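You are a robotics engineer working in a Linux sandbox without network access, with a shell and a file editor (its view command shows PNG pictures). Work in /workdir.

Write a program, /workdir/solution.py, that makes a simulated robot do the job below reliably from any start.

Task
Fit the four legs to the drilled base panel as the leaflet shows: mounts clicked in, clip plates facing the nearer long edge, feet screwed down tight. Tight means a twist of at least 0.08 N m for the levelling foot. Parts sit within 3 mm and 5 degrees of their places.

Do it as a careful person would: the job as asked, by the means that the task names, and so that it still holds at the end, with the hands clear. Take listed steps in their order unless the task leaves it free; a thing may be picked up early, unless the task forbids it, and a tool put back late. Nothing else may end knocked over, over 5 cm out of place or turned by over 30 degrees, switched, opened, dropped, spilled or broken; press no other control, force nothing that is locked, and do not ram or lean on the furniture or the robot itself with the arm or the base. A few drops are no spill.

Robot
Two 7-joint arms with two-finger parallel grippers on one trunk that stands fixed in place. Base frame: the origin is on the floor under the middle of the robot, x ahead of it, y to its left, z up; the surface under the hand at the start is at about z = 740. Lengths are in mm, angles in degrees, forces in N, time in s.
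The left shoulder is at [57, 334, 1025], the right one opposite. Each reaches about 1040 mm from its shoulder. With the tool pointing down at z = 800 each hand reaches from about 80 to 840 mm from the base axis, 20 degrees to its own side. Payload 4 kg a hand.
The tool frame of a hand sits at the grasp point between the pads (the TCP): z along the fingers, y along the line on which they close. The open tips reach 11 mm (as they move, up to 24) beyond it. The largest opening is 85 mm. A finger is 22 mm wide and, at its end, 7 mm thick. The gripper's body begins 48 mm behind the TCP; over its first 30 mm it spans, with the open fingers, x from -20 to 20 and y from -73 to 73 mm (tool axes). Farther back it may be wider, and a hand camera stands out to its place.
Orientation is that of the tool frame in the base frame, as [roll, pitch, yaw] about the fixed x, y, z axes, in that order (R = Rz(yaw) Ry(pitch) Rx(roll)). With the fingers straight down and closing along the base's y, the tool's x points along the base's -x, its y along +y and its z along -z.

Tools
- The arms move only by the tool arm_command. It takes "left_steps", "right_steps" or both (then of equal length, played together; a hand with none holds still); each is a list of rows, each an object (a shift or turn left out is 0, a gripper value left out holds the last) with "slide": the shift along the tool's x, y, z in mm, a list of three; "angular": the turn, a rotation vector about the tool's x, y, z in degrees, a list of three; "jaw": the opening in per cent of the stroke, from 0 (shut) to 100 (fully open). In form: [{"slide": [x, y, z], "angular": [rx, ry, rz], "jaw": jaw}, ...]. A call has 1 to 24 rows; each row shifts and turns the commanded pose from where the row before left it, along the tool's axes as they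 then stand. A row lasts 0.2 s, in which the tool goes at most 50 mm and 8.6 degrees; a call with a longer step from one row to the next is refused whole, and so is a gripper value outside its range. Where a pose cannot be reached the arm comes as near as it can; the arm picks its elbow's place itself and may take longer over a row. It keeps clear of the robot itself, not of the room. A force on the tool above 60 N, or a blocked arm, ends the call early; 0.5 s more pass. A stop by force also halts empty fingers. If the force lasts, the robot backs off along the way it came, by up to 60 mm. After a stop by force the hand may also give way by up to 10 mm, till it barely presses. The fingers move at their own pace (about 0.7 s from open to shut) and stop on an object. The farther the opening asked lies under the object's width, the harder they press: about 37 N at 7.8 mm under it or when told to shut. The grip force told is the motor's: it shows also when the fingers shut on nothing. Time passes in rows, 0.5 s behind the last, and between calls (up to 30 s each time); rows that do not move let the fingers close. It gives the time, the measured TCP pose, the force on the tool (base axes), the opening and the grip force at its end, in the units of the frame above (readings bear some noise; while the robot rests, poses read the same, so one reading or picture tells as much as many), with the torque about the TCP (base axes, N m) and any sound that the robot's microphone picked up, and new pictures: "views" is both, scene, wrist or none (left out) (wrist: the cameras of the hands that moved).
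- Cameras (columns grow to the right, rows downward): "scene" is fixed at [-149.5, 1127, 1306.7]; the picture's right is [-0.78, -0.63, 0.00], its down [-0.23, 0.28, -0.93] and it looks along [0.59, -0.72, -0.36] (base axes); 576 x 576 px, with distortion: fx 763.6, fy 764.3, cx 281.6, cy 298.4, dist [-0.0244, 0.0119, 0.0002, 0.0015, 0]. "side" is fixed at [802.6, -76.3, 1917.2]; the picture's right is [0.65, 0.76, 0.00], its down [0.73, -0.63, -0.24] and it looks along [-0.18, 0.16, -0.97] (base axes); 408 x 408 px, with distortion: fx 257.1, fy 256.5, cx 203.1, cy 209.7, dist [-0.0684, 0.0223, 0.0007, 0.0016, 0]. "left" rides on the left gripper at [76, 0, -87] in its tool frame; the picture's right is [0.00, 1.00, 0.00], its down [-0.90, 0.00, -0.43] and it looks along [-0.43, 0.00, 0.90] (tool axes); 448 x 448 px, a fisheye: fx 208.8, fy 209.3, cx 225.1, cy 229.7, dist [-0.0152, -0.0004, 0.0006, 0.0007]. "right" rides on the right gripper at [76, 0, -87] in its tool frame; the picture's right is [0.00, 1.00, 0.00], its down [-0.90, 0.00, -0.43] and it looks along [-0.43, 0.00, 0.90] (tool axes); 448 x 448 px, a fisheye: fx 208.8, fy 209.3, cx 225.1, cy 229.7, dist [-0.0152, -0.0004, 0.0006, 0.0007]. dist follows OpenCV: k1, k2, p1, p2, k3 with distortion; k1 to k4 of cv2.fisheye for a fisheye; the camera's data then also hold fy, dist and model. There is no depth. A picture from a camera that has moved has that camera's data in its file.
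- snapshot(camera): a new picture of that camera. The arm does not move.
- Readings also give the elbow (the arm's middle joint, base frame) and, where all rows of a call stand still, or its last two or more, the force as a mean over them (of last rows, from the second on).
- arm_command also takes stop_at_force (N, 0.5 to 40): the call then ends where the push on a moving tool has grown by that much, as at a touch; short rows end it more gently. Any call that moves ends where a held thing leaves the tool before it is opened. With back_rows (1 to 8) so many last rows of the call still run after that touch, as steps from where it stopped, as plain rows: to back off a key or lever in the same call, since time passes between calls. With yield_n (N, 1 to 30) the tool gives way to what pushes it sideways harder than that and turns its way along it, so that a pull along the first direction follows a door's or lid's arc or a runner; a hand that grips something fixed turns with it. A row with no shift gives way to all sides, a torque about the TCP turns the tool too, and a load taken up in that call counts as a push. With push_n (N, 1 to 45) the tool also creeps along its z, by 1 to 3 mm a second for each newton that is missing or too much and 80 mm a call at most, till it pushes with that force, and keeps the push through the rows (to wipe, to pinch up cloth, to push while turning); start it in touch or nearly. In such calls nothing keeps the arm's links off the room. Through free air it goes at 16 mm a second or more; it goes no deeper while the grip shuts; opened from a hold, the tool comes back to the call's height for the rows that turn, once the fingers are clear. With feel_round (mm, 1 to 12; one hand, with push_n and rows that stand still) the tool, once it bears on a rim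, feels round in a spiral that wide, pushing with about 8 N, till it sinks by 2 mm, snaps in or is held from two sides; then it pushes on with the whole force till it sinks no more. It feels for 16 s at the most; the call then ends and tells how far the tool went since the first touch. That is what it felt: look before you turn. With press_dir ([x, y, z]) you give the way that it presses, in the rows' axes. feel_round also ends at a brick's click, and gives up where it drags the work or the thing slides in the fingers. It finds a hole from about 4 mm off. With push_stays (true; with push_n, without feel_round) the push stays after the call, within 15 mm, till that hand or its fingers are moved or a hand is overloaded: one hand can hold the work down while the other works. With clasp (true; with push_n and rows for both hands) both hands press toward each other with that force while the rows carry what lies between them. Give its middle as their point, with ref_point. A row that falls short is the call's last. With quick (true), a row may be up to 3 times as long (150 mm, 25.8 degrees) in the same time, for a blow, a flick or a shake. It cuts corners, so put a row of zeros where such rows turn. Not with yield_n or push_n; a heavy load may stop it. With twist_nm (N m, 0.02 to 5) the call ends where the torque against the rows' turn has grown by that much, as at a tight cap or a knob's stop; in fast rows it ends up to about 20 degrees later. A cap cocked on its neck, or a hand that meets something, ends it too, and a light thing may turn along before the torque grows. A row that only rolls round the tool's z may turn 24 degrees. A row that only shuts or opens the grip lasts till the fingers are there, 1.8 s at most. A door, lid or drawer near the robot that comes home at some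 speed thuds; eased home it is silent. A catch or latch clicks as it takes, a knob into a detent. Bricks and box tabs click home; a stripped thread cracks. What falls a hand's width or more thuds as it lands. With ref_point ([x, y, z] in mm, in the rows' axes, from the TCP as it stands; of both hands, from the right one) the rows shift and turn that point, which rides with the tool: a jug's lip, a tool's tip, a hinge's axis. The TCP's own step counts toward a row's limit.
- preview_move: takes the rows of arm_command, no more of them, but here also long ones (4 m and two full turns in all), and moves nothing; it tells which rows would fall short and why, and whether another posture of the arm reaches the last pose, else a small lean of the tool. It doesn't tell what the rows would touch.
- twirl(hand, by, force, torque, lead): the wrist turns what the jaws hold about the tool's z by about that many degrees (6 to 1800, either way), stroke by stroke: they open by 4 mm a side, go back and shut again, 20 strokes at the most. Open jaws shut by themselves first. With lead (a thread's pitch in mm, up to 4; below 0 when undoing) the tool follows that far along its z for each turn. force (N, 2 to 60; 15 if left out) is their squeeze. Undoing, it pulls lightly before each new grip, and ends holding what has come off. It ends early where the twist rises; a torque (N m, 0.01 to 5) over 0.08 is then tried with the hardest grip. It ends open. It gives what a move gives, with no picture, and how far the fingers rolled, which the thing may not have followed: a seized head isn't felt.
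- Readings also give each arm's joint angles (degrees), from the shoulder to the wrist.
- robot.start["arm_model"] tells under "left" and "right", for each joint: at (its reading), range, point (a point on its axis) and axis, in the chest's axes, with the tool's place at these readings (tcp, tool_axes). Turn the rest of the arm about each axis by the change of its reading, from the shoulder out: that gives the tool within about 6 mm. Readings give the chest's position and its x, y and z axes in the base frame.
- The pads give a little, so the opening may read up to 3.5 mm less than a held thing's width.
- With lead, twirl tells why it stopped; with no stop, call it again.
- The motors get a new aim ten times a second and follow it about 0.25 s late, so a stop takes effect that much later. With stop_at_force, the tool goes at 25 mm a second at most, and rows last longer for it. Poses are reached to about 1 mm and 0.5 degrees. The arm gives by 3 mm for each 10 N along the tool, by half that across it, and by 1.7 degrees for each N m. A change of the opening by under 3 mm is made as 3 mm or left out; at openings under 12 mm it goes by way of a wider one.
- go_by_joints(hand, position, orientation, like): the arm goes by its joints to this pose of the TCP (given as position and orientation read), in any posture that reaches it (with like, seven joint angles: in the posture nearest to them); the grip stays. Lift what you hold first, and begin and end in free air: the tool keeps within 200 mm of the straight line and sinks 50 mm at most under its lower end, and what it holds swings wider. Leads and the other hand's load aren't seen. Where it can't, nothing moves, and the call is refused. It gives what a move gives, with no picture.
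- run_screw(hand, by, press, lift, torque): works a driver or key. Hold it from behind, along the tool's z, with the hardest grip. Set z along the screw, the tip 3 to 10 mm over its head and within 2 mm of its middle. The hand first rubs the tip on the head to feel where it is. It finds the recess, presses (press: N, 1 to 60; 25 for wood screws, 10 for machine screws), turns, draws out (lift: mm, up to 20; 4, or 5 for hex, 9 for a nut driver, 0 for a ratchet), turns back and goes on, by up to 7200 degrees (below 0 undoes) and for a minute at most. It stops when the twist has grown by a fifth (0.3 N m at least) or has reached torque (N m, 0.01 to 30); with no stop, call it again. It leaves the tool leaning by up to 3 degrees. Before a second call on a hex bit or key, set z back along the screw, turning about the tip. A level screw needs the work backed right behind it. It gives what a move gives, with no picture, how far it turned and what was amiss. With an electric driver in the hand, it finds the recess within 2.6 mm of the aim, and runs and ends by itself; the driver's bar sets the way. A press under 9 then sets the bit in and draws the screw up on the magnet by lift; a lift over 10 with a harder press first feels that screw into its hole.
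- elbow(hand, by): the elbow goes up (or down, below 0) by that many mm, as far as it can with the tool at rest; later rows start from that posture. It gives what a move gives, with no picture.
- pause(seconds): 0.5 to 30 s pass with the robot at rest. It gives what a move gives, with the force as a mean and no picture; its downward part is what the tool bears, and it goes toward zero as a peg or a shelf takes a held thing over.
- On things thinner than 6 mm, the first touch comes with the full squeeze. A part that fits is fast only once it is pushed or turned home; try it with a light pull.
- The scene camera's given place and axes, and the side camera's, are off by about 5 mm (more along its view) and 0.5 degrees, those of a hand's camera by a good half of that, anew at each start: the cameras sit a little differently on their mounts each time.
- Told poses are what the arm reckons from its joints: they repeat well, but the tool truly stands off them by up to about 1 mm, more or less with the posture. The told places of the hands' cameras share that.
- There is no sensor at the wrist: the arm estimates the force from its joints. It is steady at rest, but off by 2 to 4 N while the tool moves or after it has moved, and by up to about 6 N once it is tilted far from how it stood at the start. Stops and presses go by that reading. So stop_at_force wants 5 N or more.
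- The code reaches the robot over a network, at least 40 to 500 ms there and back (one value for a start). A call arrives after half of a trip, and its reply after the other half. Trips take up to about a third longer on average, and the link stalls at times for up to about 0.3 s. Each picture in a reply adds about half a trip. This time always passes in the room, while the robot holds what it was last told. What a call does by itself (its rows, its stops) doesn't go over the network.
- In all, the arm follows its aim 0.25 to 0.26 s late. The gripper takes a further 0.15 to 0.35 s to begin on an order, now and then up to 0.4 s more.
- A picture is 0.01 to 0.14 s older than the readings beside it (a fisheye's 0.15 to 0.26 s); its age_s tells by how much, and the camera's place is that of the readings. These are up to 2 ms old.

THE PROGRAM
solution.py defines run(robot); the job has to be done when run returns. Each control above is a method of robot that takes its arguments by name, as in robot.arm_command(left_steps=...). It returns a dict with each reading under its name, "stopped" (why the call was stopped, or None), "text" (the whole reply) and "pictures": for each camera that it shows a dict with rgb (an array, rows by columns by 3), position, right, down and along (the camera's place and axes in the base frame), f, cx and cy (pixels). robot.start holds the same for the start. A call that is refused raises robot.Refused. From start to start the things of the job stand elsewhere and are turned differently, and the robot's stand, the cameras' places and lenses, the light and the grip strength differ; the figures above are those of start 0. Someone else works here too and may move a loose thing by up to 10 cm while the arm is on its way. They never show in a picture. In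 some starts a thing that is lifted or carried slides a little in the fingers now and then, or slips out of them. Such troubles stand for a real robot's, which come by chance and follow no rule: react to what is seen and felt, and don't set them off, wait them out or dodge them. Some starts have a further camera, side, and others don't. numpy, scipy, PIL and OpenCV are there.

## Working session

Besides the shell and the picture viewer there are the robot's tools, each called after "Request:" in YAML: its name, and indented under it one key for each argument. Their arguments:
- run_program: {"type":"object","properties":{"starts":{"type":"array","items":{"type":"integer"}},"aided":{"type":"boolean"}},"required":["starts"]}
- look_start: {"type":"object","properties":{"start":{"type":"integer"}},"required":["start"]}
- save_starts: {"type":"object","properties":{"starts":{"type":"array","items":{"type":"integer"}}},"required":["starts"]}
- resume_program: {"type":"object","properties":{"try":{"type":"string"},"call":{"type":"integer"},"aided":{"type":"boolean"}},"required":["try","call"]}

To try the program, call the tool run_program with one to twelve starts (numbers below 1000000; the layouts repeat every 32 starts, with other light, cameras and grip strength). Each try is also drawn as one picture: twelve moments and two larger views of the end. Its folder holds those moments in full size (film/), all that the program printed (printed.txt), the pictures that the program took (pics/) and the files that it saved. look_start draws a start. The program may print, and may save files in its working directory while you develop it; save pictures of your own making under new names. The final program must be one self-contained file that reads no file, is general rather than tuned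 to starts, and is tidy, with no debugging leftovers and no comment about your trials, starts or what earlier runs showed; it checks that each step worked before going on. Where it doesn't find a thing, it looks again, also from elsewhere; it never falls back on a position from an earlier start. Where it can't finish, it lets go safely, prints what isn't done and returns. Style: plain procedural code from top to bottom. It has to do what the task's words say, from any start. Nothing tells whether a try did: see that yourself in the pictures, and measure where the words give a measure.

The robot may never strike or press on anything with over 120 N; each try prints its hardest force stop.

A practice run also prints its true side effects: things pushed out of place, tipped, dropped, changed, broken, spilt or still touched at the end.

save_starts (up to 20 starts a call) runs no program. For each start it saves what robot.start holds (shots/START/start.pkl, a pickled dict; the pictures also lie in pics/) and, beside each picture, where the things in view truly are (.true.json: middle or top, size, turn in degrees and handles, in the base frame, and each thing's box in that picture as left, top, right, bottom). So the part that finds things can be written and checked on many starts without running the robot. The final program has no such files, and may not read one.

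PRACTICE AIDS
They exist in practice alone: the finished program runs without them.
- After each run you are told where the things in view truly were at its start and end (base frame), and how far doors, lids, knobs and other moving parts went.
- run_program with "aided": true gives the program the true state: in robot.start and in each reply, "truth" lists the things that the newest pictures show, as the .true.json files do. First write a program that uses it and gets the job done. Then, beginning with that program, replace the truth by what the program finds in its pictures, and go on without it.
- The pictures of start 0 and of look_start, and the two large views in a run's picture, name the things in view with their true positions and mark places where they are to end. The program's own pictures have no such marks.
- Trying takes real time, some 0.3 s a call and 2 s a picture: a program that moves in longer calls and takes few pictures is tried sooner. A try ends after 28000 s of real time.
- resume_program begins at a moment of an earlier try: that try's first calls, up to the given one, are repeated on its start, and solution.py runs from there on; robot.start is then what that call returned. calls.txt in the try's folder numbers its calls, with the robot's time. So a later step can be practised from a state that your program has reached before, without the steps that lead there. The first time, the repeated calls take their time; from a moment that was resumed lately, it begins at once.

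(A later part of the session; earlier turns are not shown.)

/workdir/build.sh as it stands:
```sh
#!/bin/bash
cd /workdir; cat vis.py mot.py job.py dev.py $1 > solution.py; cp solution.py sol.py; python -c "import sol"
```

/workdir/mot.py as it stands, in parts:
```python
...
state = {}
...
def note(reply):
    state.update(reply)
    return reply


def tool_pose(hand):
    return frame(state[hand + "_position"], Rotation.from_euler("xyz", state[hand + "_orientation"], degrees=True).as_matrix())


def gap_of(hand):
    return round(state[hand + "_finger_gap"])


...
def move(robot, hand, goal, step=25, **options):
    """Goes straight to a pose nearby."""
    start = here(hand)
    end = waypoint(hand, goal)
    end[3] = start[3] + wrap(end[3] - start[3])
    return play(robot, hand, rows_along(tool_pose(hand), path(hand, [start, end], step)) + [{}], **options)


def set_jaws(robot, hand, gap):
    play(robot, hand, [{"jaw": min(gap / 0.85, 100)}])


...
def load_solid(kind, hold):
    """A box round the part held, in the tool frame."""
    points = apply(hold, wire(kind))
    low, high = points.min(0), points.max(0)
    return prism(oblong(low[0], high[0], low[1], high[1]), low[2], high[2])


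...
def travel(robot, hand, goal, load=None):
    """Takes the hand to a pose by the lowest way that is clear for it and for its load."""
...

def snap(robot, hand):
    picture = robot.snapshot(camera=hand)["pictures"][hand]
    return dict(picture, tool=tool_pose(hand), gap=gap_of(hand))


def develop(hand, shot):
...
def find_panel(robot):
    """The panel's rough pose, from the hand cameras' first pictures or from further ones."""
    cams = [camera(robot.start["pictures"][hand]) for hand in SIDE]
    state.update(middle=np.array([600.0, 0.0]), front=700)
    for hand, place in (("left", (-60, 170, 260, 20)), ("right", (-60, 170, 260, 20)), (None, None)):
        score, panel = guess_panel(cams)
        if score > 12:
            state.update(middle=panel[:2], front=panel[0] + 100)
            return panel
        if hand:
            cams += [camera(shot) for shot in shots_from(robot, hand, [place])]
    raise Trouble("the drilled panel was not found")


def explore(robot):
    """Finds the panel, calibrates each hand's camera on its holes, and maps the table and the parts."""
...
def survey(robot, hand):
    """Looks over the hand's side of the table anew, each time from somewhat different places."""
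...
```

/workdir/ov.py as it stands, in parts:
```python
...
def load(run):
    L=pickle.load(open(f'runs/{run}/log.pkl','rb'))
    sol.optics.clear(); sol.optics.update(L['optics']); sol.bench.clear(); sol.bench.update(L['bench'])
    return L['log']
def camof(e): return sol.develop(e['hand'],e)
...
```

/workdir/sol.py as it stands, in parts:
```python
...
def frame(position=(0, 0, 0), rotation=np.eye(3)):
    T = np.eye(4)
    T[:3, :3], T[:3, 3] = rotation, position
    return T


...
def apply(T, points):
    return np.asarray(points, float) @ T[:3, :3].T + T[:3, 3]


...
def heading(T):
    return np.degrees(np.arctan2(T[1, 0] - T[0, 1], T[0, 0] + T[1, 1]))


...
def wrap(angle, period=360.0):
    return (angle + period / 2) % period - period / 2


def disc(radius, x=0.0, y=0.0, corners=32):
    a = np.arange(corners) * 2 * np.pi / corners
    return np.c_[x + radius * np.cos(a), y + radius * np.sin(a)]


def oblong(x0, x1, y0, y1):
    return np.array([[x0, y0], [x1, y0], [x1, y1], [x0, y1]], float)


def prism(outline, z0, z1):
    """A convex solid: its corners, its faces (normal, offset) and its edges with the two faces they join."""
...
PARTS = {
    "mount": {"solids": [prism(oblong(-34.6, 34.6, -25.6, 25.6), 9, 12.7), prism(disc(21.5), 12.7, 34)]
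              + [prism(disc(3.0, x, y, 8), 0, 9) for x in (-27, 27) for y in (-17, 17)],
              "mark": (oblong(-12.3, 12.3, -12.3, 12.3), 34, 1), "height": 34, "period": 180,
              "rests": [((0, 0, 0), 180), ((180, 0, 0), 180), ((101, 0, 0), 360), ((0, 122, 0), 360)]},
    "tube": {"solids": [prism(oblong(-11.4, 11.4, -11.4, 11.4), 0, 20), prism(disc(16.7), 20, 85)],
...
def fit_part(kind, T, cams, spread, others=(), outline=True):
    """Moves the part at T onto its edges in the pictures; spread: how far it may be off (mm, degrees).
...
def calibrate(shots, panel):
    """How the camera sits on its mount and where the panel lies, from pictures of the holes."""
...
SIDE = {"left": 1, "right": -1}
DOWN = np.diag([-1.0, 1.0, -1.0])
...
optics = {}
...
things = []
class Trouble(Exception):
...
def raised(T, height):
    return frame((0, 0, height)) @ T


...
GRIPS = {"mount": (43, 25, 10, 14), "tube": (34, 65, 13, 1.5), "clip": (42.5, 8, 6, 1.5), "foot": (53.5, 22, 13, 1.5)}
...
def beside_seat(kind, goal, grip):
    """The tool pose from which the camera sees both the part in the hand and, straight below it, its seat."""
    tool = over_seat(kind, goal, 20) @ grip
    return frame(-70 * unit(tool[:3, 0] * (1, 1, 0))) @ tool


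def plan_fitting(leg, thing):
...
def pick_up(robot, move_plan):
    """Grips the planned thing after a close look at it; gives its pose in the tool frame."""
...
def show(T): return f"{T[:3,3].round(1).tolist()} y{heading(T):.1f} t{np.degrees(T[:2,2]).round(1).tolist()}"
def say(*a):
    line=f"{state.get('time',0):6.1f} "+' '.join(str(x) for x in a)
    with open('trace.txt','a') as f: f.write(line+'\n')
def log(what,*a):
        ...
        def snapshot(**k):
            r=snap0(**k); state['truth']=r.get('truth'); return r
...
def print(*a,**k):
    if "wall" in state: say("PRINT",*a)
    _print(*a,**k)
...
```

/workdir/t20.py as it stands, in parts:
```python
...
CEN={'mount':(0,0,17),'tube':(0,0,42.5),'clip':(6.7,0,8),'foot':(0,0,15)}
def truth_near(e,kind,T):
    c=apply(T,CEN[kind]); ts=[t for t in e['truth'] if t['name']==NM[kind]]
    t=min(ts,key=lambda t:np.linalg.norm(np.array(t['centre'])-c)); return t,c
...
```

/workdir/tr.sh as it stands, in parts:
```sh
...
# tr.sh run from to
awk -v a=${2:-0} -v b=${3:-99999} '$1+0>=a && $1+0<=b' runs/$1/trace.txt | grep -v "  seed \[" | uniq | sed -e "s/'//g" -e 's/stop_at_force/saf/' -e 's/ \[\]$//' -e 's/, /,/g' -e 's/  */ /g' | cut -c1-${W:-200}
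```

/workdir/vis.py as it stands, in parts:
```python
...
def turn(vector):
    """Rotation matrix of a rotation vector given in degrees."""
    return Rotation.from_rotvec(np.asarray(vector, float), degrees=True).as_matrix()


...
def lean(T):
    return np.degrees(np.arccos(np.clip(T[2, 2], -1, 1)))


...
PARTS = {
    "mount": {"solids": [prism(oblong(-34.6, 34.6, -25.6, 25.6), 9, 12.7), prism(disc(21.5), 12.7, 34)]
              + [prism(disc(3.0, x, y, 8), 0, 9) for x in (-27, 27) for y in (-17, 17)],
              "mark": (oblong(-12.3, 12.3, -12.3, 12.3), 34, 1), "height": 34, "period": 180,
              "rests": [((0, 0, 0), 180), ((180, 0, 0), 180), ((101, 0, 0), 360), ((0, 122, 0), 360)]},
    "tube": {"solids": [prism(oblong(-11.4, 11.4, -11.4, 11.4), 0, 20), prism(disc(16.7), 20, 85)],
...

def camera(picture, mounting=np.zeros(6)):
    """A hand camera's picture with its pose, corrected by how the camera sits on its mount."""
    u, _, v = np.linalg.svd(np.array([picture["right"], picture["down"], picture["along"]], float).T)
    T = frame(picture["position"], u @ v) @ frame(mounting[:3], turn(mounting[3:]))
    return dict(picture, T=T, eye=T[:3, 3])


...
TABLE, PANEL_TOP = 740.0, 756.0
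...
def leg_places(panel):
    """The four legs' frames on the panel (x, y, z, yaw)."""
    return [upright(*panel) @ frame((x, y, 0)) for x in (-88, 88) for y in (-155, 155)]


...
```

```bash
cd /workdir && cat prep.py; ls runs; cat > t21.py <<'EOF'
from ov import *
import glob
NOM=frame((76,0,-87),Rotation.from_euler('xyz',(-25.5,0,90),degrees=True).as_matrix())
def viaTool(e):
    T=e['tool']@NOM
    return dict(e,position=T[:3,3],right=T[:3,0],down=T[:3,1],along=T[:3,2])
if __name__=='__main__':
  for run in sorted(glob.glob('runs/010_*')):
    L=load(run[5:])
    for i,h in enumerate(SIDE):
        shots=L[9*i+2:9*i+7]; g=sol.optics[h]['panel']
        a=calibrate(shots,g); b=calibrate([viaTool(s) for s in shots],g)
        print(run[9:],h[0],'A',a[0].round(2),a[1].round(1),round(a[3],3),'| B',b[0].round(2),b[1].round(1),round(b[3],3))
EOF
OMP_NUM_THREADS=1 python t21.py | sed 's/  */ /g'
```

```text
import pickle,glob,json,numpy as np
from vis import *
out={}
for r in sorted(glob.glob('runs/008_*')+glob.glob('runs/009_*')):
    s=int(r.split('start')[1]); d=pickle.load(open(r+'/log.pkl','rb')); cams=[]; ps=[]
    for h in ('left','right'):
        L=[x for x in d['log'] if x['hand']==h]
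        m,p,w,rms,n=calibrate([x for x in L if x['tag']=='cal'],d['panel'][:4])
        print(s,h,m.round(2),p.round(1).tolist(),round(rms,2),n)
        ps.append(p)
        for x in L:
            c=camera(x,m); c['tones']=tones(c,w); cams.append(c)
    th=json.load(open(f'shots/{s}/pics/000_side.true.json'))['things']
    out[s]=dict(cams=cams,panel=np.mean(ps,0),things=th)
pickle.dump(out,open('survey.pkl','wb'))
003_start0
004_start0
005_start0
006_start0
007_start0
008_start1
008_start13
008_start5
008_start7
009_start0
009_start12
009_start16
009_start17
009_start18
009_start19
009_start2
009_start23
009_start27
009_start31
010_start0
010_start1
010_start12
010_start17
010_start23
010_start5
start0 l A [ 1.1 -2.14 4.24 -0.16 0.17 0.05] [603.3 25.3 754.3 -0.2] 0.173 | B [ 1.05 -1.97 3.86 -0.04 0.14 0.07] [604.7 24.8 755.3 -0.1] 0.164
start0 r A [ 1.28 0.49 0.67 0.23 0.13 -0.09] [604.8 23.3 756.3 -0. ] 0.225 | B [ 1.02 -0.43 1.9 0.21 0.11 -0.03] [605.1 24.6 755.6 0. ] 0.145
start1 l A [-2.07 1.75 -4.44 -0.41 0.39 0.1 ] [604.6 74.3 755.5 -0.1] 0.172 | B [-2.03 1.04 -3.89 -0.43 0.39 0.04] [605.2 75.2 755.6 0. ] 0.125
start1 r A [ 0.25 2.99 -6.17 0.25 0.17 0.09] [605.6 74.4 755.9 0.1] 0.123 | B [-0.06 2.43 -5.06 0.34 0.22 0.13] [604.7 75. 755.2 0. ] 0.146
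start12 l A [ 0.72 0.37 -1.13 -0.13 0.06 -0.21] [605.1 26.5 754.1 0.1] 0.133 | B [ 0.98 0.11 -1.07 -0.12 -0.02 -0.11] [604.9 25.2 754.9 -0.1] 0.122
start12 r A [ 2.47 -1.07 0.86 0.02 -0.17 -0.09] [603.2 25.3 754.5 0. ] 0.36 | B [ 2.51 -1.38 0.02 -0.05 -0.19 -0.12] [604.6 24.8 755.9 0.1] 0.336
start17 l A [-2.18 0.77 4.3 -0.36 0.18 -0.3 ] [605.8 76.2 755.4 -0. ] 0.11 | B [-1.62 0.68 4.33 -0.28 0.02 -0.24] [605. 75. 755.9 -0.1] 0.116
start17 r A [ 2. -0.19 5.52 0.1 0.2 -0.15] [603.8 76.7 755.3 0.1] 0.172 | B [ 2.11 -0.89 5.59 0.08 0.16 -0.14] [605. 75.4 755.6 0. ] 0.14
start23 l A [-0.83 -0.36 -4.64 0.08 0.37 0.13] [604.6 126.5 756.3 0. ] 0.168 | B [-0.07 -0.9 -3.31 0.15 0.16 0.05] [604.9 125.5 755.7 0. ] 0.146
start23 r A [ 1.64 1.41 0.42 -0.2 0.07 0.12] [603.6 124.4 755.8 0.2] 0.151 | B [ 1.38 0.9 1.07 -0.16 0.16 0.12] [604.7 124.7 755.3 0.1] 0.149
start5 l A [ 3.15 2.95 -6.03 -0.08 -0.09 0.01] [655.6 -25.8 755.2 -0.1] 0.174 | B [ 2.83 2.73 -6.01 -0.04 -0. 0.06] [654.7 -25. 756. -0. ] 0.151
start5 r A [ 0.16 -2.27 1.92 0.12 0.29 -0.02] [655.4 -23.8 756.1 0.1] 0.126 | B [-0.14 -3. 2.4 0.05 0.36 0.05] [654.3 -24.8 756.2 0.1] 0.192
```

```bash
cd /workdir && cat > t22.py <<'EOF'
from t20 import *
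from t21 import viaTool
for s in sys.argv[1:]:
    L=[viaTool(e) for e in load(s)]
    for i,h in enumerate(SIDE):
        m,p,w,r=calibrate(L[9*i+2:9*i+7],sol.optics[h]['panel']); sol.optics[h].update(mounting=m,panel=p)
    for k,e in enumerate(L):
        if e['tag']=='aim':
            cam=camof(e); kind,hold,place=e['info']; sol.things[:]=[]
            R=(e['tool']@frame(rotation=DOWN))[:3,:3]
            T0=e['tool']@hold; t,c0=truth_near(e,kind,T0)
            T0=raised(T0,t['centre'][2]-c0[2]); c0=apply(T0,CEN[kind])
            T1,q=fit_part(kind,T0,[cam],(2.5,2.5,0.3,1,1,8)); c1=apply(T1,CEN[kind])
            T2,q2=fit_part(kind,T1,[cam],(3,3,3,1,1,8)); c2=apply(T2,CEN[kind])
            tc=np.array(t['centre'])
            p=L[k-1]; tp,cp=truth_near(p,kind,p['info'][2]); Rp=(p['tool']@frame(rotation=DOWN))[:3,:3]
            Tp=raised(p['info'][2],tp['centre'][2]-cp[2]); Tp,_=fit_part(kind,Tp,[camof(p)],(5,5,0.3,0.1,0.1,5)); cp=apply(Tp,CEN[kind])
            print(s[9:],k,e['hand'][0],kind[0],'pick',((cp-tp['centre'])@Rp).round(1),'meas',((c1-tc)@R).round(1),round(q,2),'free',((c2-tc)@R).round(1),'y',apply(np.linalg.inv(e['tool']),apply(T1,(0,0,GRIPS[kind][1])))[1].round(1))
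EOF
OMP_NUM_THREADS=1 python t22.py 010_start0 010_start1 010_start12 010_start17 010_start23 2>&1 | sed 's/  */ /g'
```

```text
0 19 r m pick [-0.7 0.2 -0.1] meas [ 0.4 0.6 -0.3] 0.99 free [ 1.5 0.6 -1.9] y 0.3
0 22 r m pick [-1. -0.5 -0.1] meas [ 0.8 0.1 -0.3] 0.97 free [ 1.6 0.1 -1.6] y 0.4
0 25 l m pick [-0.6 0. 0.1] meas [ 0.8 0.2 -0.4] 0.99 free [ 2.4 0.2 -2.7] y -0.1
1 19 r m pick [-0.4 -0. -0.1] meas [ 0.2 -0.1 -0.2] 0.97 free [ 1.2 -0.1 -1.8] y 0.1
1 22 r m pick [-0.6 0.2 -0.1] meas [-0.2 0.4 -0.3] 0.96 free [ 0.6 0.4 -1.7] y 0.1
1 25 l m pick [-0.4 -0.2 -0.1] meas [ 1. -0.4 -0.2] 0.96 free [ 1.8 -0.4 -1.4] y -0.1
1 28 l m pick [-0.6 -0.1 -0. ] meas [ 0.5 -0.4 -0.2] 0.96 free [ 1.4 -0.4 -1.6] y 0.0
1 38 l t pick [-0.2 -0.7 -0.1] meas [-1.8 -0.1 -0.1] 0.71 free [-1.7 -0.1 -0.3] y 0.2
12 19 r m pick [ 0.4 0.5 -0. ] meas [ 0.4 1.1 -0.2] 0.99 free [ 1.1 1.1 -1.2] y 0.7
12 22 r m pick [ 0. -0.1 0. ] meas [0.7 0.5 0.1] 0.86 free [ 1. 0.5 -0.5] y 0.7
12 25 l m pick [ 1.1 -0.2 -0.1] meas [ 0.2 -0.1 -0.3] 0.93 free [ 1.2 -0.2 -2.1] y 0.4
12 49 l m pick [-0.5 -0.6 -0. ] meas [ 0.3 0.7 -0.3] 0.96 free [ 1.6 0.6 -2.4] y 0.4
17 19 r m pick [-0.8 -0.3 -0. ] meas [-0.1 -0.9 -0.4] 1.0 free [ 1.2 -0.9 -2.3] y 0.0
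17 22 r m pick [-0.1 -0.4 -0.1] meas [-0.5 0.4 -0.3] 0.99 free [ 0.2 0.3 -1.3] y 0.1
17 25 l m pick [-0.3 -0.2 0. ] meas [ 0.5 0.5 -0.1] 1.0 free [ 0.9 0.6 -0.7] y 0.4
17 28 l m pick [ 0.3 0.3 -0. ] meas [ 1.6 0.9 -0.1] 0.91 free [ 2.3 0.8 -1.2] y 0.5
23 19 r m pick [ 0.3 0.7 -0. ] meas [ 0.3 0. -0.3] 0.99 free [ 1.4 -0. -2.1] y 0.3
23 22 r m pick [ 0.7 0.7 -0. ] meas [ 0.9 0.6 -0.2] 0.99 free [ 1.5 0.6 -1.2] y 0.5
23 25 l m pick [-0.6 -0.9 -0. ] meas [ 1.4 -0.1 -0.2] 0.98 free [ 2.2 -0.1 -1.5] y 0.3
23 28 l m pick [-0.2 -0.4 -0. ] meas [ 0. -0.1 -0.2] 0.92 free [ 0.7 -0.1 -1.2] y 0.3
23 31 l t pick [ 0.7 -0.1 -0. ] meas [ 0.5 -0.1 -0. ] 0.82 free [ 0.8 -0.1 -0.4] y 0.4
23 34 l t pick [-0.1 -0.5 0. ] meas [ 1.1 -0.2 0.1] 0.76 free [-0.2 -0.1 2.5] y 0.3
23 37 r t pick [ 0.8 0.5 -0.1] meas [ 0.8 -0.3 0.1] 0.71 free [-0.7 -0.2 3. ] y 0.4
23 42 r t pick [ 0.2 0.9 -0. ] meas [ 0.7 -0.1 0.1] 0.77 free [-0.7 -0.1 2.7] y 0.3
23 45 r c pick [ 0.5 0.3 -0. ] meas [ 0.4 -0.4 -0.2] 0.72 free [ 0.9 -0.4 -1.1] y 0.2
23 48 r c pick [ 0.5 -0.4 -0. ] meas [-0.3 0.5 0. ] 0.49 free [-0.1 0.4 -0.2] y 0.8
23 51 l c pick [-0. -1.1 -0. ] meas [ 0.3 -0.6 -0.1] 0.72 free [ 0.5 -0.5 -0.4] y 0.2
23 54 l c pick [ 0.5 0.2 -0. ] meas [ 1.1 -1.4 -0.1] 0.64 free [ 0.8 -1.6 0. ] y -0.3
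23 57 l f pick [-0.4 -0.4 -0.1] meas [ 0.3 -0.2 -0.1] 1.0 free [ 1. -0.2 -1. ] y 0.2
23 60 l f pick [ 0.5 -0.3 -0. ] meas [ 1.2 0.2 -0.1] 0.98 free [ 2. 0.2 -1. ] y 0.3
23 63 r f pick [ 0.4 -0. -0.1] meas [ 0.2 0.2 -0.1] 0.99 free [ 0.5 0.2 -0.4] y 0.3
23 66 r f pick [ 0.6 0.1 -0.1] meas [ 0.2 -0. -0.1] 1.0 free [ 0.8 0. -0.9] y 0.3
```

```bash
cd /workdir && cat > t23.py <<'EOF'
from t20 import *
from t21 import viaTool
data=[]
for s in ['010_start%d'%i for i in (0,1,5,12,17,23)]:
    L=[viaTool(e) for e in load(s)]
    for i,h in enumerate(SIDE):
        m,p,w,r=calibrate(L[9*i+2:9*i+7],sol.optics[h]['panel']); sol.optics[h].update(mounting=m,panel=p)
    for k,e in enumerate(L):
        if e['tag'] in('aim','pick','check'):
            kind=e['info'][0]; T0={'aim':lambda:e['tool']@e['info'][1],'pick':lambda:e['info'][2],'check':lambda:e['info'][1]}[e['tag']]()
            t,c0=truth_near(e,kind,T0)
            if t['tilt'] or np.linalg.norm(c0-t['centre'])>12: continue
            T0=frame(t['centre']-c0)@T0
            data.append(dict(kind=kind,tag=e['tag'],cam=camof(e),T=T0,t=t,name=f'{s[9:]}#{k}'))
pickle.dump(data,open('close.pkl','wb'))
print({(d['kind'],tuple(d['t']['size'])) for d in data})
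EOF
OMP_NUM_THREADS=1 python t23.py; cat > t24.py <<'EOF'
from t20 import *
data=pickle.load(open('close.pkl','rb'))
def ev(kind,name,tags=('pick','aim','check')):
    out=''
    for tag in tags:
        r=[]
        for d in data:
            if d['kind']==kind and d['tag']==tag:
                cam=d['cam']; R=(cam['tool']@frame(rotation=DOWN))[:3,:3]
                T1,q=fit_part(kind,d['T'],[cam],(2.5,2.5,0.1,.3,.3,8)); T2,_=fit_part(kind,T1,[cam],(3,3,5,.3,.3,8))
                r.append(np.r_[((apply(T1,CEN[kind])-d['t']['centre'])@R)[:2],q,(T2-d['T'])[2,3],wrap(heading(T1)-d['t']['yaw']-90*(kind=='clip'),min(PARTS[kind]['period'],180))])
        r=np.array(r); out+=f' | {tag}{len(r)} x{r[:,0].mean():.2f}±{r[:,0].std():.2f} q{r[:,2].mean():.2f} z{np.median(r[:,3]):.1f}±{r[:,3].std():.1f} yaw±{r[:,4].std():.1f}'
    print(name,out)
if __name__=='__main__':
  for a,b,s,r in ((34.6,25.6,12.3,21.5),(34,25,12.3,21.5),(34,25,12.0,21.5),(34,25,12.0,21),(34.3,25.3,12.0,21.3)):
    PARTS['mount']['solids'][:2]=[prism(oblong(-a,a,-b,b), 9, 12.7), prism(disc(r), 12.7, 34)]
    PARTS['mount']['mark']=(oblong(-s,s,-s,s),34,1)
    ev('mount',(a,b,s,r))
  for k in ('tube','clip','foot'): ev(k,k)
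EOF
OMP_NUM_THREADS=1 python t24.py
```

```text
{('mount', (70.0, 52.0, 34.0)), ('clip', (46.0, 49.0, 16.0)), ('foot', (54.0, 54.0, 30.0)), ('tube', (34.0, 34.0, 85.0))}
(34.6, 25.6, 12.3, 21.5)  | pick32 x-0.17±0.47 q0.91 z-0.9±1.2 yaw±21.7 | aim17 x0.39±0.59 q0.96 z-1.5±0.5 yaw±0.3 | check17 x0.01±0.30 q0.96 z-0.3±0.6 yaw±0.2
(34, 25, 12.3, 21.5)  | pick32 x-0.28±0.46 q0.89 z2.8±1.4 yaw±21.8 | aim17 x0.06±0.59 q0.95 z-0.1±0.5 yaw±0.3 | check17 x-0.11±0.30 q0.94 z3.3±0.6 yaw±0.2
(34, 25, 12.0, 21.5)  | pick32 x-0.26±0.46 q0.91 z2.3±1.2 yaw±22.5 | aim17 x0.14±0.58 q0.95 z-0.5±0.6 yaw±0.3 | check17 x-0.08±0.30 q0.96 z2.6±0.7 yaw±0.2
(34, 25, 12.0, 21)  | pick32 x-0.21±0.46 q0.91 z2.4±1.2 yaw±21.8 | aim17 x0.19±0.59 q0.96 z-0.2±0.5 yaw±0.3 | check17 x-0.04±0.30 q0.96 z2.6±0.7 yaw±0.2
(34.3, 25.3, 12.0, 21.3)  | pick32 x-0.20±0.46 q0.92 z0.3±1.2 yaw±22.4 | aim17 x0.32±0.58 q0.97 z-1.0±0.5 yaw±0.3 | check17 x-0.01±0.30 q0.97 z0.7±0.6 yaw±0.2
tube  | pick11 x0.33±0.31 q0.89 z-0.3±1.2 yaw±1.3 | aim4 x0.82±0.30 q0.77 z1.7±0.9 yaw±0.7 | check5 x-0.27±0.26 q0.59 z-0.7±0.7 yaw±1.7
clip  | pick4 x0.35±0.22 q0.77 z-0.8±0.2 yaw±0.7 | aim4 x0.28±0.32 q0.65 z-0.1±0.3 yaw±4.1 | check4 x4.25±2.18 q0.23 z6.9±1.7 yaw±7.4
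foot  | pick4 x0.24±0.41 q0.99 z-2.1±0.3 yaw±3.3 | aim4 x0.46±0.43 q0.99 z-1.0±0.2 yaw±3.8 | check4 x0.42±0.24 q0.88 z-1.0±0.3 yaw±3.9
```

```bash
cd /workdir && python - <<'EOF'
import re
s=open('vis.py').read()
s=s.replace('''def camera(picture, mounting=np.zeros(6)):
    """A hand camera's picture with its pose, corrected by how the camera sits on its mount."""
    u, _, v = np.linalg.svd(np.array([picture["right"], picture["down"], picture["along"]], float).T)
    T = frame(picture["position"], u @ v) @ frame(mounting[:3], turn(mounting[3:]))
    return dict(picture, T=T, eye=T[:3, 3])
''','''def told_pose(picture):
    u, _, v = np.linalg.svd(np.array([picture["right"], picture["down"], picture["along"]], float).T)
    return frame(picture["position"], u @ v)


def camera(shot, mounting=np.zeros(6)):
    """A hand camera's picture with its pose: the tool's, then the lens's on the tool, then how it truly sits there."""
    T = shot["tool"] @ shot["lens"] @ frame(mounting[:3], turn(mounting[3:]))
    return dict(shot, T=T, eye=T[:3, 3])
''')
s=s.replace("prism(oblong(-34.6, 34.6, -25.6, 25.6), 9, 12.7), prism(disc(21.5), 12.7, 34)","prism(oblong(-34.4, 34.4, -25.3, 25.3), 9, 12.7), prism(disc(21.3), 12.7, 34)")
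s=s.replace("oblong(-12.3, 12.3, -12.3, 12.3), 34","oblong(-12, 12, -12, 12), 34")
s=s.replace("((180, 0, 0), 180), ((101, 0, 0), 360), ((0, 122, 0), 360)]}","((180, 0, 0), 180), ((58, 0, 0), 360), ((0, 63, 0), 360),\n                        ((101, 0, 0), 360), ((0, 122, 0), 360)]}")
open('vis.py','w').write(s)
s=open('mot.py').read()
s=s.replace('''def snap(robot, hand):
    picture = robot.snapshot(camera=hand)["pictures"][hand]
    return dict(picture, tool=tool_pose(hand), gap=gap_of(hand))
''','''def snap(robot, hand):
    picture = robot.snapshot(camera=hand)["pictures"][hand]
    lens = state.setdefault(hand + " lens", np.linalg.inv(tool_pose(hand)) @ told_pose(picture))
    return dict(picture, tool=tool_pose(hand), lens=lens, gap=gap_of(hand))
''')
s=s.replace('cams = [camera(robot.start["pictures"][hand]) for hand in SIDE]','cams = [camera(snap(robot, hand)) for hand in SIDE]')
open('mot.py','w').write(s)
EOF
cat > x_drop.py <<'EOF'

def _run(robot):
    note(robot.start); log('start',robot); explore(robot)
    global has_changed
    has_changed=lambda *a: False
    rng=np.random.default_rng(int(abs(state['left_position'][0]*10+optics['left']['white'][0]*100)))
    legs=[{"name":str(i),"hand":h,"fitted":[],"place":leg_places(optics[h]["panel"])[i],"facing":180 if i<2 else 0} for h,i in (("left",1),("left",3),("right",0),("right",2))]
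    for n in range(14):
        hand='left' if n<7 else 'right'; kind=['mount','foot','tube','clip','foot','mount','clip'][n%7]
        try:
            leg=[l for l in legs if l['hand']==hand][rng.integers(2)]
            c=[t for t in things if t['kind']==kind and lean(t['T'])<5 and SIDE[hand]*(t['T'][1,3]-state['middle'][1])>215]
            p=min((plan_fitting(leg,t) for t in c),key=lambda p:p['cost'],default={'cost':np.inf})
            if p['cost']>60: continue
            hold=pick_up(robot,p)
            goal=beside_seat(kind,p['goal'],np.linalg.inv(hold))
            got=[]
            global play
            keep=play
            play=lambda r,h,rows,**k: got.append(rows)
            try: travel(robot,hand,goal,load_solid(kind,hold))
            except Trouble: pass
            play=keep
            rows=got[0]; i=int(rng.integers(1,max(2,len(rows)-2)))
            rows=rows[:i+3]; rows[i]=dict(rows[i],jaw=100)
            play(robot,hand,rows)
            say('DROP',kind,i,len(got[0]),show(tool_pose(hand)@hold))
        except Trouble as t: say('trouble',t)
        try:
            set_jaws(robot,hand,85); T=tool_pose(hand); move(robot,hand,raised(T,max(TABLE+150-T[2,3],20)))
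            survey(robot,hand)
            say('truth',[(t['name'].split()[-1],t['centre'],t['tilt']) for t in state['truth'] if t['tilt']])
        except Trouble as t: say('trouble',t)
    log('end')
EOF
./build.sh x_drop.py
```

```text
(no output)
```

Request:
run_program:
  starts: [2,3,4,6,7,8,9]
  aided: true

```text
start 2: the program ran to its end; ended at 851 s after 300 calls; force stops 0; side effects: wl tube0 on the floor; picture: runs/011_start2/film.png
truly, at the start (base frame, mm): leg tube middle [660.0, 507.0, 782.0], turned 149.0 degrees; kickboard clip middle [456.0, 440.0, 748.0], turned -111.0 degrees; leg tube middle [782.0, -408.0, 782.0], turned 125.0 degrees; kickboard clip middle [472.0, -388.0, 748.0], turned -100.0 degrees; leg tube middle [644.0, 279.0, 782.0], turned 101.0 degrees; kickboard clip middle [576.0, 410.0, 748.0], turned 50.0 degrees; leg tube middle [790.0, -269.0, 782.0], turned 169.0 degrees; kickboard clip middle [573.0, -362.0, 748.0], turned 88.0 degrees; leg mount middle [469.0, 337.0, 757.0], turned 177.0 degrees; levelling foot middle [797.0, 553.0, 755.0], turned -71.0 degrees; leg mount middle [467.0, -262.0, 757.0], turned -39.0 degrees; levelling foot middle [513.0, -473.0, 755.0], turned 150.0 degrees; leg mount middle [577.0, 311.0, 757.0], turned -94.0 degrees; levelling foot middle [710.0, 418.0, 755.0], turned -122.0 degrees; leg mount middle [571.0, -249.0, 757.0], turned -65.0 degrees; levelling foot middle [691.0, -246.0, 755.0], turned 17.0 degrees
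truly, at the end (base frame, mm): leg tube middle [205.0, 292.0, 17.0], turned -21.0 degrees; kickboard clip middle [562.0, 376.0, 748.0], turned -106.0 degrees; leg tube middle [694.0, -454.0, 757.0], turned 124.0 degrees; kickboard clip middle [474.0, -394.0, 748.0], turned -110.0 degrees; leg tube middle [661.0, 260.0, 765.0], turned 101.0 degrees; kickboard clip middle [575.0, 414.0, 748.0], turned 51.0 degrees; leg tube middle [790.0, -269.0, 782.0], turned 169.0 degrees; kickboard clip middle [483.0, -398.0, 764.0], turned 113.0 degrees; leg mount middle [692.0, 120.0, 773.0], turned -95.0 degrees; levelling foot middle [797.0, 553.0, 755.0], turned -71.0 degrees; leg mount middle [549.0, -184.0, 766.0], turned -76.0 degrees; levelling foot middle [475.0, -305.0, 757.0], turned -168.0 degrees; leg mount middle [574.0, 322.0, 761.0], turned -83.0 degrees; levelling foot middle [693.0, 192.0, 771.0], turned 168.0 degrees; leg mount middle [609.0, -236.0, 759.0], turned -4.0 degrees; levelling foot middle [634.0, -168.0, 771.0], turned -19.0 degrees

start 3: the program ran to its end; ended at 852 s after 301 calls; force stops 0; side effects: wl tube3 on the floor; picture: runs/011_start3/film.png
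truly, at the start (base frame, mm): leg tube middle [834.0, 494.0, 782.0], turned -35.0 degrees; kickboard clip middle [466.0, 400.0, 748.0], turned -29.0 degrees; leg tube middle [460.0, -483.0, 782.0], turned 37.0 degrees; kickboard clip middle [428.0, -374.0, 748.0], turned -98.0 degrees; leg tube middle [699.0, 340.0, 782.0], turned 173.0 degrees; kickboard clip middle [586.0, 440.0, 748.0], turned 87.0 degrees; leg tube middle [503.0, -371.0, 782.0], turned 124.0 degrees; kickboard clip middle [745.0, -251.0, 748.0], turned -62.0 degrees; leg mount middle [448.0, 281.0, 757.0], turned 8.0 degrees; levelling foot middle [715.0, 528.0, 755.0], turned -60.0 degrees; leg mount middle [546.0, -278.0, 757.0], turned -91.0 degrees; levelling foot middle [638.0, -346.0, 755.0], turned -15.0 degrees; leg mount middle [556.0, 303.0, 757.0], turned 123.0 degrees; levelling foot middle [605.0, 524.0, 755.0], turned -64.0 degrees; leg mount middle [638.0, -245.0, 757.0], turned -17.0 degrees; levelling foot middle [921.0, -277.0, 755.0], turned -23.0 degrees
truly, at the end (base frame, mm): leg tube middle [834.0, 494.0, 782.0], turned -35.0 degrees; kickboard clip middle [537.0, 354.0, 748.0], turned 109.0 degrees; leg tube middle [460.0, -483.0, 782.0], turned 37.0 degrees; kickboard clip middle [540.0, -358.0, 748.0], turned 159.0 degrees; leg tube middle [704.0, 385.0, 757.0], turned -177.0 degrees; kickboard clip middle [630.0, 486.0, 748.0], turned 58.0 degrees; leg tube middle [267.0, 250.0, 17.0], turned 46.0 degrees; kickboard clip middle [745.0, -251.0, 748.0], turned -62.0 degrees; leg mount middle [527.0, 249.0, 765.0], turned 41.0 degrees; levelling foot middle [656.0, 537.0, 755.0], turned 133.0 degrees; leg mount middle [483.0, -222.0, 763.0], turned -44.0 degrees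; levelling foot middle [657.0, -331.0, 755.0], turned 156.0 degrees; leg mount middle [565.0, 304.0, 757.0], turned 126.0 degrees; levelling foot middle [608.0, 458.0, 757.0], turned -153.0 degrees; leg mount middle [623.0, -240.0, 757.0], turned -10.0 degrees; levelling foot middle [921.0, -277.0, 755.0], turned -23.0 degrees

start 4: the program ran to its end; ended at 961 s after 341 calls; force stops 0; side effects: none; picture: runs/011_start4/film.png
truly, at the start (base frame, mm): leg tube middle [531.0, 563.0, 782.0], turned 72.0 degrees; kickboard clip middle [494.0, 460.0, 748.0], turned -121.0 degrees; leg tube middle [552.0, -448.0, 782.0], turned 165.0 degrees; kickboard clip middle [494.0, -351.0, 748.0], turned 16.0 degrees; leg tube middle [796.0, 531.0, 782.0], turned -52.0 degrees; kickboard clip middle [597.0, 463.0, 748.0], turned 70.0 degrees; leg tube middle [654.0, -359.0, 782.0], turned -27.0 degrees; kickboard clip middle [574.0, -349.0, 748.0], turned 109.0 degrees; leg mount middle [491.0, 351.0, 757.0], turned -87.0 degrees; levelling foot middle [623.0, 370.0, 755.0], turned -117.0 degrees; leg mount middle [470.0, -246.0, 757.0], turned -115.0 degrees; levelling foot middle [768.0, -235.0, 755.0], turned 33.0 degrees; leg mount middle [733.0, 407.0, 757.0], turned -173.0 degrees; levelling foot middle [646.0, 557.0, 755.0], turned -30.0 degrees; leg mount middle [567.0, -199.0, 757.0], turned -120.0 degrees; levelling foot middle [681.0, -270.0, 755.0], turned 167.0 degrees
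truly, at the end (base frame, mm): leg tube middle [517.0, 620.0, 757.0], turned -31.0 degrees; kickboard clip middle [430.0, 351.0, 765.0], turned -125.0 degrees; leg tube middle [603.0, -484.0, 757.0], turned 37.0 degrees; kickboard clip middle [472.0, -235.0, 762.0], turned -139.0 degrees; leg tube middle [796.0, 531.0, 782.0], turned -52.0 degrees; kickboard clip middle [413.0, 258.0, 748.0], turned -26.0 degrees; leg tube middle [654.0, -359.0, 782.0], turned -27.0 degrees; kickboard clip middle [553.0, -308.0, 748.0], turned -29.0 degrees; leg mount middle [626.0, 293.0, 774.0], turned -72.0 degrees; levelling foot middle [648.0, 394.0, 755.0], turned -116.0 degrees; leg mount middle [464.0, -145.0, 765.0], turned -137.0 degrees; levelling foot middle [726.0, -222.0, 757.0], turned 28.0 degrees; leg mount middle [665.0, 319.0, 765.0], turned -162.0 degrees; levelling foot middle [476.0, 334.0, 757.0], turned -73.0 degrees; leg mount middle [567.0, -199.0, 757.0], turned -120.0 degrees; levelling foot middle [637.0, -219.0, 755.0], turned -116.0 degrees

start 6: the program ran to its end; ended at 787 s after 276 calls; force stops 0; side effects: wl clip0 on the floor; picture: runs/011_start6/film.png
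truly, at the start (base frame, mm): leg tube middle [644.0, 441.0, 782.0], turned 77.0 degrees; kickboard clip middle [479.0, 456.0, 748.0], turned 24.0 degrees; leg tube middle [539.0, -227.0, 782.0], turned -166.0 degrees; kickboard clip middle [467.0, -434.0, 748.0], turned -121.0 degrees; leg tube middle [773.0, 326.0, 782.0], turned 9.0 degrees; kickboard clip middle [695.0, 341.0, 748.0], turned 121.0 degrees; leg tube middle [650.0, -296.0, 782.0], turned 18.0 degrees; kickboard clip middle [543.0, -304.0, 748.0], turned 99.0 degrees; leg mount middle [468.0, 349.0, 757.0], turned -100.0 degrees; levelling foot middle [761.0, 451.0, 755.0], turned -87.0 degrees; leg mount middle [454.0, -294.0, 757.0], turned 106.0 degrees; levelling foot middle [679.0, -405.0, 755.0], turned -176.0 degrees; leg mount middle [571.0, 331.0, 757.0], turned 14.0 degrees; levelling foot middle [624.0, 525.0, 755.0], turned -30.0 degrees; leg mount middle [900.0, -438.0, 757.0], turned 1.0 degrees; levelling foot middle [828.0, -298.0, 755.0], turned 84.0 degrees
truly, at the end (base frame, mm):

start 7: the program ran to its end; ended at 898 s after 322 calls; force stops 0; side effects: wl clip0 on the floor; picture: runs/011_start7/film.png
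truly, at the start (base frame, mm): leg tube middle [633.0, 390.0, 782.0], turned 129.0 degrees; kickboard clip middle [478.0, 312.0, 748.0], turned -73.0 degrees; leg tube middle [685.0, -404.0, 782.0], turned -39.0 degrees; kickboard clip middle [499.0, -428.0, 748.0], turned -95.0 degrees; leg tube middle [891.0, 345.0, 782.0], turned 172.0 degrees; kickboard clip middle [590.0, 295.0, 748.0], turned 89.0 degrees; leg tube middle [713.0, -328.0, 782.0], turned 34.0 degrees; kickboard clip middle [577.0, -446.0, 748.0], turned 10.0 degrees; leg mount middle [513.0, 206.0, 757.0], turned -51.0 degrees; levelling foot middle [894.0, 247.0, 755.0], turned 174.0 degrees; leg mount middle [447.0, -343.0, 757.0], turned -167.0 degrees; levelling foot middle [483.0, -569.0, 755.0], turned -180.0 degrees; leg mount middle [720.0, 383.0, 757.0], turned -127.0 degrees; levelling foot middle [768.0, 204.0, 755.0], turned 63.0 degrees; leg mount middle [563.0, -347.0, 757.0], turned 86.0 degrees; levelling foot middle [711.0, -501.0, 755.0], turned -135.0 degrees
truly, at the end (base frame, mm): leg tube middle [697.0, 224.0, 757.0], turned -146.0 degrees; kickboard clip middle [510.0, -49.0, 22.0], turned -121.0 degrees; leg tube middle [685.0, -404.0, 782.0], turned -39.0 degrees; kickboard clip middle [445.0, -309.0, 765.0], turned 9.0 degrees; leg tube middle [891.0, 345.0, 782.0], turned 172.0 degrees; kickboard clip middle [590.0, 295.0, 748.0], turned 89.0 degrees; leg tube middle [757.0, -400.0, 757.0], turned 38.0 degrees; kickboard clip middle [627.0, -399.0, 748.0], turned 29.0 degrees; leg mount middle [517.0, 210.0, 757.0], turned -51.0 degrees; levelling foot middle [894.0, 247.0, 755.0], turned 174.0 degrees; leg mount middle [456.0, -347.0, 757.0], turned -171.0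 degrees; levelling foot middle [430.0, -603.0, 755.0], turned 57.0 degrees; leg mount middle [506.0, 155.0, 777.0], turned -110.0 degrees; levelling foot middle [646.0, 212.0, 755.0], turned 57.0 degrees; leg mount middle [526.0, -194.0, 773.0], turned -55.0 degrees; levelling foot middle [700.0, -506.0, 757.0], turned -129.0 degrees

start 8: the program ran to its end; ended at 758 s after 236 calls; force stops 0; side effects: none; picture: runs/011_start8/film.png
truly, at the start (base frame, mm): leg tube middle [732.0, 412.0, 782.0], turned -144.0 degrees; kickboard clip middle [466.0, 472.0, 748.0], turned 71.0 degrees; leg tube middle [738.0, -171.0, 782.0], turned 68.0 degrees; kickboard clip middle [499.0, -368.0, 748.0], turned -82.0 degrees; leg tube middle [560.0, 355.0, 782.0], turned -14.0 degrees; kickboard clip middle [573.0, 480.0, 748.0], turned -129.0 degrees; leg tube middle [715.0, -309.0, 782.0], turned -8.0 degrees; kickboard clip middle [657.0, -199.0, 748.0], turned -34.0 degrees; leg mount middle [464.0, 353.0, 757.0], turned 139.0 degrees; levelling foot middle [734.0, 577.0, 755.0], turned -92.0 degrees; leg mount middle [463.0, -194.0, 757.0], turned -83.0 degrees; levelling foot middle [810.0, -252.0, 755.0], turned 145.0 degrees; leg mount middle [605.0, 595.0, 757.0], turned 157.0 degrees; levelling foot middle [637.0, 372.0, 755.0], turned 28.0 degrees; leg mount middle [559.0, -205.0, 757.0], turned -104.0 degrees; levelling foot middle [601.0, -379.0, 755.0], turned 159.0 degrees
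truly, at the end (base frame, mm): leg tube middle [732.0, 412.0, 782.0], turned -144.0 degrees; kickboard clip middle [537.0, 345.0, 748.0], turned -166.0 degrees; leg tube middle [738.0, -171.0, 782.0], turned 68.0 degrees; kickboard clip middle [499.0, -368.0, 748.0], turned -82.0 degrees; leg tube middle [674.0, 245.0, 773.0], turned -98.0 degrees; kickboard clip middle [573.0, 482.0, 748.0], turned -127.0 degrees; leg tube middle [505.0, -51.0, 773.0], turned -34.0 degrees; kickboard clip middle [657.0, -199.0, 748.0], turned -34.0 degrees; leg mount middle [498.0, 334.0, 765.0], turned 110.0 degrees; levelling foot middle [426.0, 257.0, 757.0], turned -50.0 degrees; leg mount middle [662.0, -34.0, 773.0], turned 115.0 degrees; levelling foot middle [810.0, -252.0, 755.0], turned 145.0 degrees; leg mount middle [605.0, 533.0, 765.0], turned 148.0 degrees; levelling foot middle [665.0, 374.0, 757.0], turned 19.0 degrees; leg mount middle [629.0, -141.0, 764.0], turned -173.0 degrees; levelling foot middle [563.0, -155.0, 764.0], turned 5.0 degrees

start 9: the program ran to its end; ended at 649 s after 258 calls; force stops 0; side effects: wl clip0 on the floor; picture: runs/011_start9/film.png
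truly, at the start (base frame, mm): leg tube middle [682.0, 357.0, 782.0], turned -87.0 degrees; kickboard clip middle [491.0, 446.0, 748.0], turned 72.0 degrees; leg tube middle [439.0, -498.0, 782.0], turned -14.0 degrees; kickboard clip middle [502.0, -400.0, 748.0], turned -96.0 degrees; leg tube middle [705.0, 274.0, 782.0], turned 34.0 degrees; kickboard clip middle [574.0, 419.0, 748.0], turned 86.0 degrees; leg tube middle [734.0, -388.0, 782.0], turned 71.0 degrees; kickboard clip middle [612.0, -376.0, 748.0], turned 100.0 degrees; leg mount middle [451.0, 312.0, 757.0], turned -83.0 degrees; levelling foot middle [785.0, 489.0, 755.0], turned -170.0 degrees; leg mount middle [463.0, -289.0, 757.0], turned -85.0 degrees; levelling foot middle [597.0, -290.0, 755.0], turned 105.0 degrees; leg mount middle [598.0, 321.0, 757.0], turned -171.0 degrees; levelling foot middle [830.0, 367.0, 755.0], turned 91.0 degrees; leg mount middle [640.0, -464.0, 757.0], turned 133.0 degrees; levelling foot middle [524.0, -485.0, 755.0], turned -97.0 degrees
truly, at the end (base frame, mm): leg tube middle [683.0, 358.0, 782.0], turned -88.0 degrees; kickboard clip middle [-631.0, 386.0, 8.0], turned 81.0 degrees; leg tube middle [167.0, -123.0, 63.0], turned 66.0 degrees; kickboard clip middle [443.0, -413.0, 762.0], turned -21.0 degrees; leg tube middle [692.0, 300.0, 757.0], turned -80.0 degrees; kickboard clip middle [574.0, 419.0, 748.0], turned 86.0 degrees; leg tube middle [734.0, -388.0, 782.0], turned 71.0 degrees; kickboard clip middle [634.0, -367.0, 748.0], turned 105.0 degrees; leg mount middle [673.0, 127.0, 773.0], turned 74.0 degrees; levelling foot middle [785.0, 489.0, 755.0], turned -170.0 degrees; leg mount middle [460.0, -241.0, 765.0], turned -92.0 degrees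; levelling foot middle [698.0, -290.0, 755.0], turned 88.0 degrees; leg mount middle [644.0, 336.0, 765.0], turned 179.0 degrees; levelling foot middle [830.0, 367.0, 755.0], turned 91.0 degrees; leg mount middle [640.0, -464.0, 757.0], turned 133.0 degrees; levelling foot middle [634.0, -373.0, 755.0], turned -143.0 degrees
```

```bash
cd /workdir && cat > t25.py <<'EOF'
from ov import *
import glob,re
NM={'leg mount':'mount','leg tube':'tube','kickboard clip':'clip','levelling foot':'foot'}
rows={k:[] for k in PARTS}
S=[]
for run in sorted(glob.glob('runs/011_*')):
    L=load(run[5:]); tr=open(run+'/trace.txt').read().split('\n')
    drops=[(float(l.split()[0]),l.split()[2],l) for l in tr if ' DROP ' in l]
    st=[e for e in L[18:] if e['tag']=='station']
    groups=[]
    for e in st:
        if not groups or len(groups[-1])==6: groups.append([])
        groups[-1].append(e)
    for t,kind,l in drops:
        before=[e for e in L if e['time']<t][-1]['truth']
        g=next((g for g in groups if g[0]['time']>t),None)
        if g is None: continue
        after={}
        for e in g:
            for x in e['truth']: after[tuple(x['centre'])]=x
        new=[x for x in g[-1]['truth'] if NM[x['name']]==kind and not any(np.linalg.norm(np.array(x['centre'])-b['centre'])<1.5 for b in before)]
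        p=np.array(eval(re.search(r'\[.*?\]',l).group()))
        x=min(new,key=lambda x:np.linalg.norm(np.array(x['centre'])-p),default=None)
        rows[kind].append((int(p[2]-740),)+((x['tilt'],int(x['centre'][2]-740),int(np.linalg.norm((np.array(x['centre'])-p)[:2]))) if x else ('?',)))
        S.append(dict(run=run[9:],time=t,kind=kind,cams=[camof(e) for e in g],truth=g[-1]['truth'],bench=dict(sol.bench),optics=dict(sol.optics),hand=g[0]['hand'],dropped=x))
for k,v in rows.items(): print(k,'(height,tilt,z,dist)',str(sorted(v,key=lambda r:r[0])).replace(' ',''))
pickle.dump(S,open('drops.pkl','wb')); print(len(S), [x for x in S[2]['truth'] if x['tilt']][:2])
EOF
OMP_NUM_THREADS=1 python t25.py; ls -la drops.pkl
```

```text
mount (height,tilt,z,dist) [(35,0,17,75),(35,17,25,9),(35,0,33,9),(35,14,25,39),(35,28,24,28),(35,0,17,71),(35,103,25,70),(36,0,33,10),(36,8,21,74),(36,0,17,29),(36,0,17,51),(36,29,34,30),(36,0,33,26),(36,0,33,26),(37,21,23,64),(43,0,17,36),(44,157,24,16),(51,16,25,25),(51,'?'),(52,2,32,61),(52,0,17,66),(52,103,25,54),(69,7,19,13),(99,'?'),(99,103,25,181),(101,19,41,58)]
tube (height,tilt,z,dist) [(59,90,17,157),(59,90,17,70),(60,90,17,158),(60,90,17,81),(60,'?'),(60,90,17,155),(60,90,33,54),(60,90,-677,279),(61,90,-723,301),(61,90,17,149),(61,90,33,65),(62,90,-723,419),(62,90,17,45),(70,90,17,46)]
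foot (height,tilt,z,dist) [(125,0,15,44),(125,'?'),(125,180,15,93),(125,44,17,76),(125,158,24,92),(126,44,17,38),(126,0,31,2),(126,30,25,37),(126,180,15,105),(126,44,17,35),(126,44,17,32),(126,160,23,111),(126,180,15,116),(126,0,15,138),(127,48,102,42),(127,44,17,184),(127,180,15,89),(127,180,15,133),(127,180,15,46),(127,44,17,24)]
clip (height,tilt,z,dist) [(125,90,25,93),(126,180,8,81),(126,90,25,47),(126,25,17,56),(126,180,8,102),(126,180,-732,1077),(126,90,-718,215),(126,0,8,51),(126,180,8,99),(126,90,22,58),(127,158,16,103),(127,0,8,49),(127,86,24,69),(127,0,8,58),(127,180,8,73),(127,180,8,89),(127,180,-732,1195)]
77 [{'name': 'leg tube', 'centre': [205.0, 292.0, 17.0], 'size': [34.0, 34.0, 85.0], 'yaw': -21.0, 'tilt': 90, 'foot_top_z': [-3.0, 37.0]}, {'name': 'levelling foot', 'centre': [651.0, 270.0, 842.0], 'size': [54.0, 54.0, 30.0], 'yaw': -131.0, 'tilt': 48, 'foot_top_z': [804.0, 880.0]}]
-rw-r--r-- 1 agent agent 1034134991 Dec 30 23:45 drops.pkl
```

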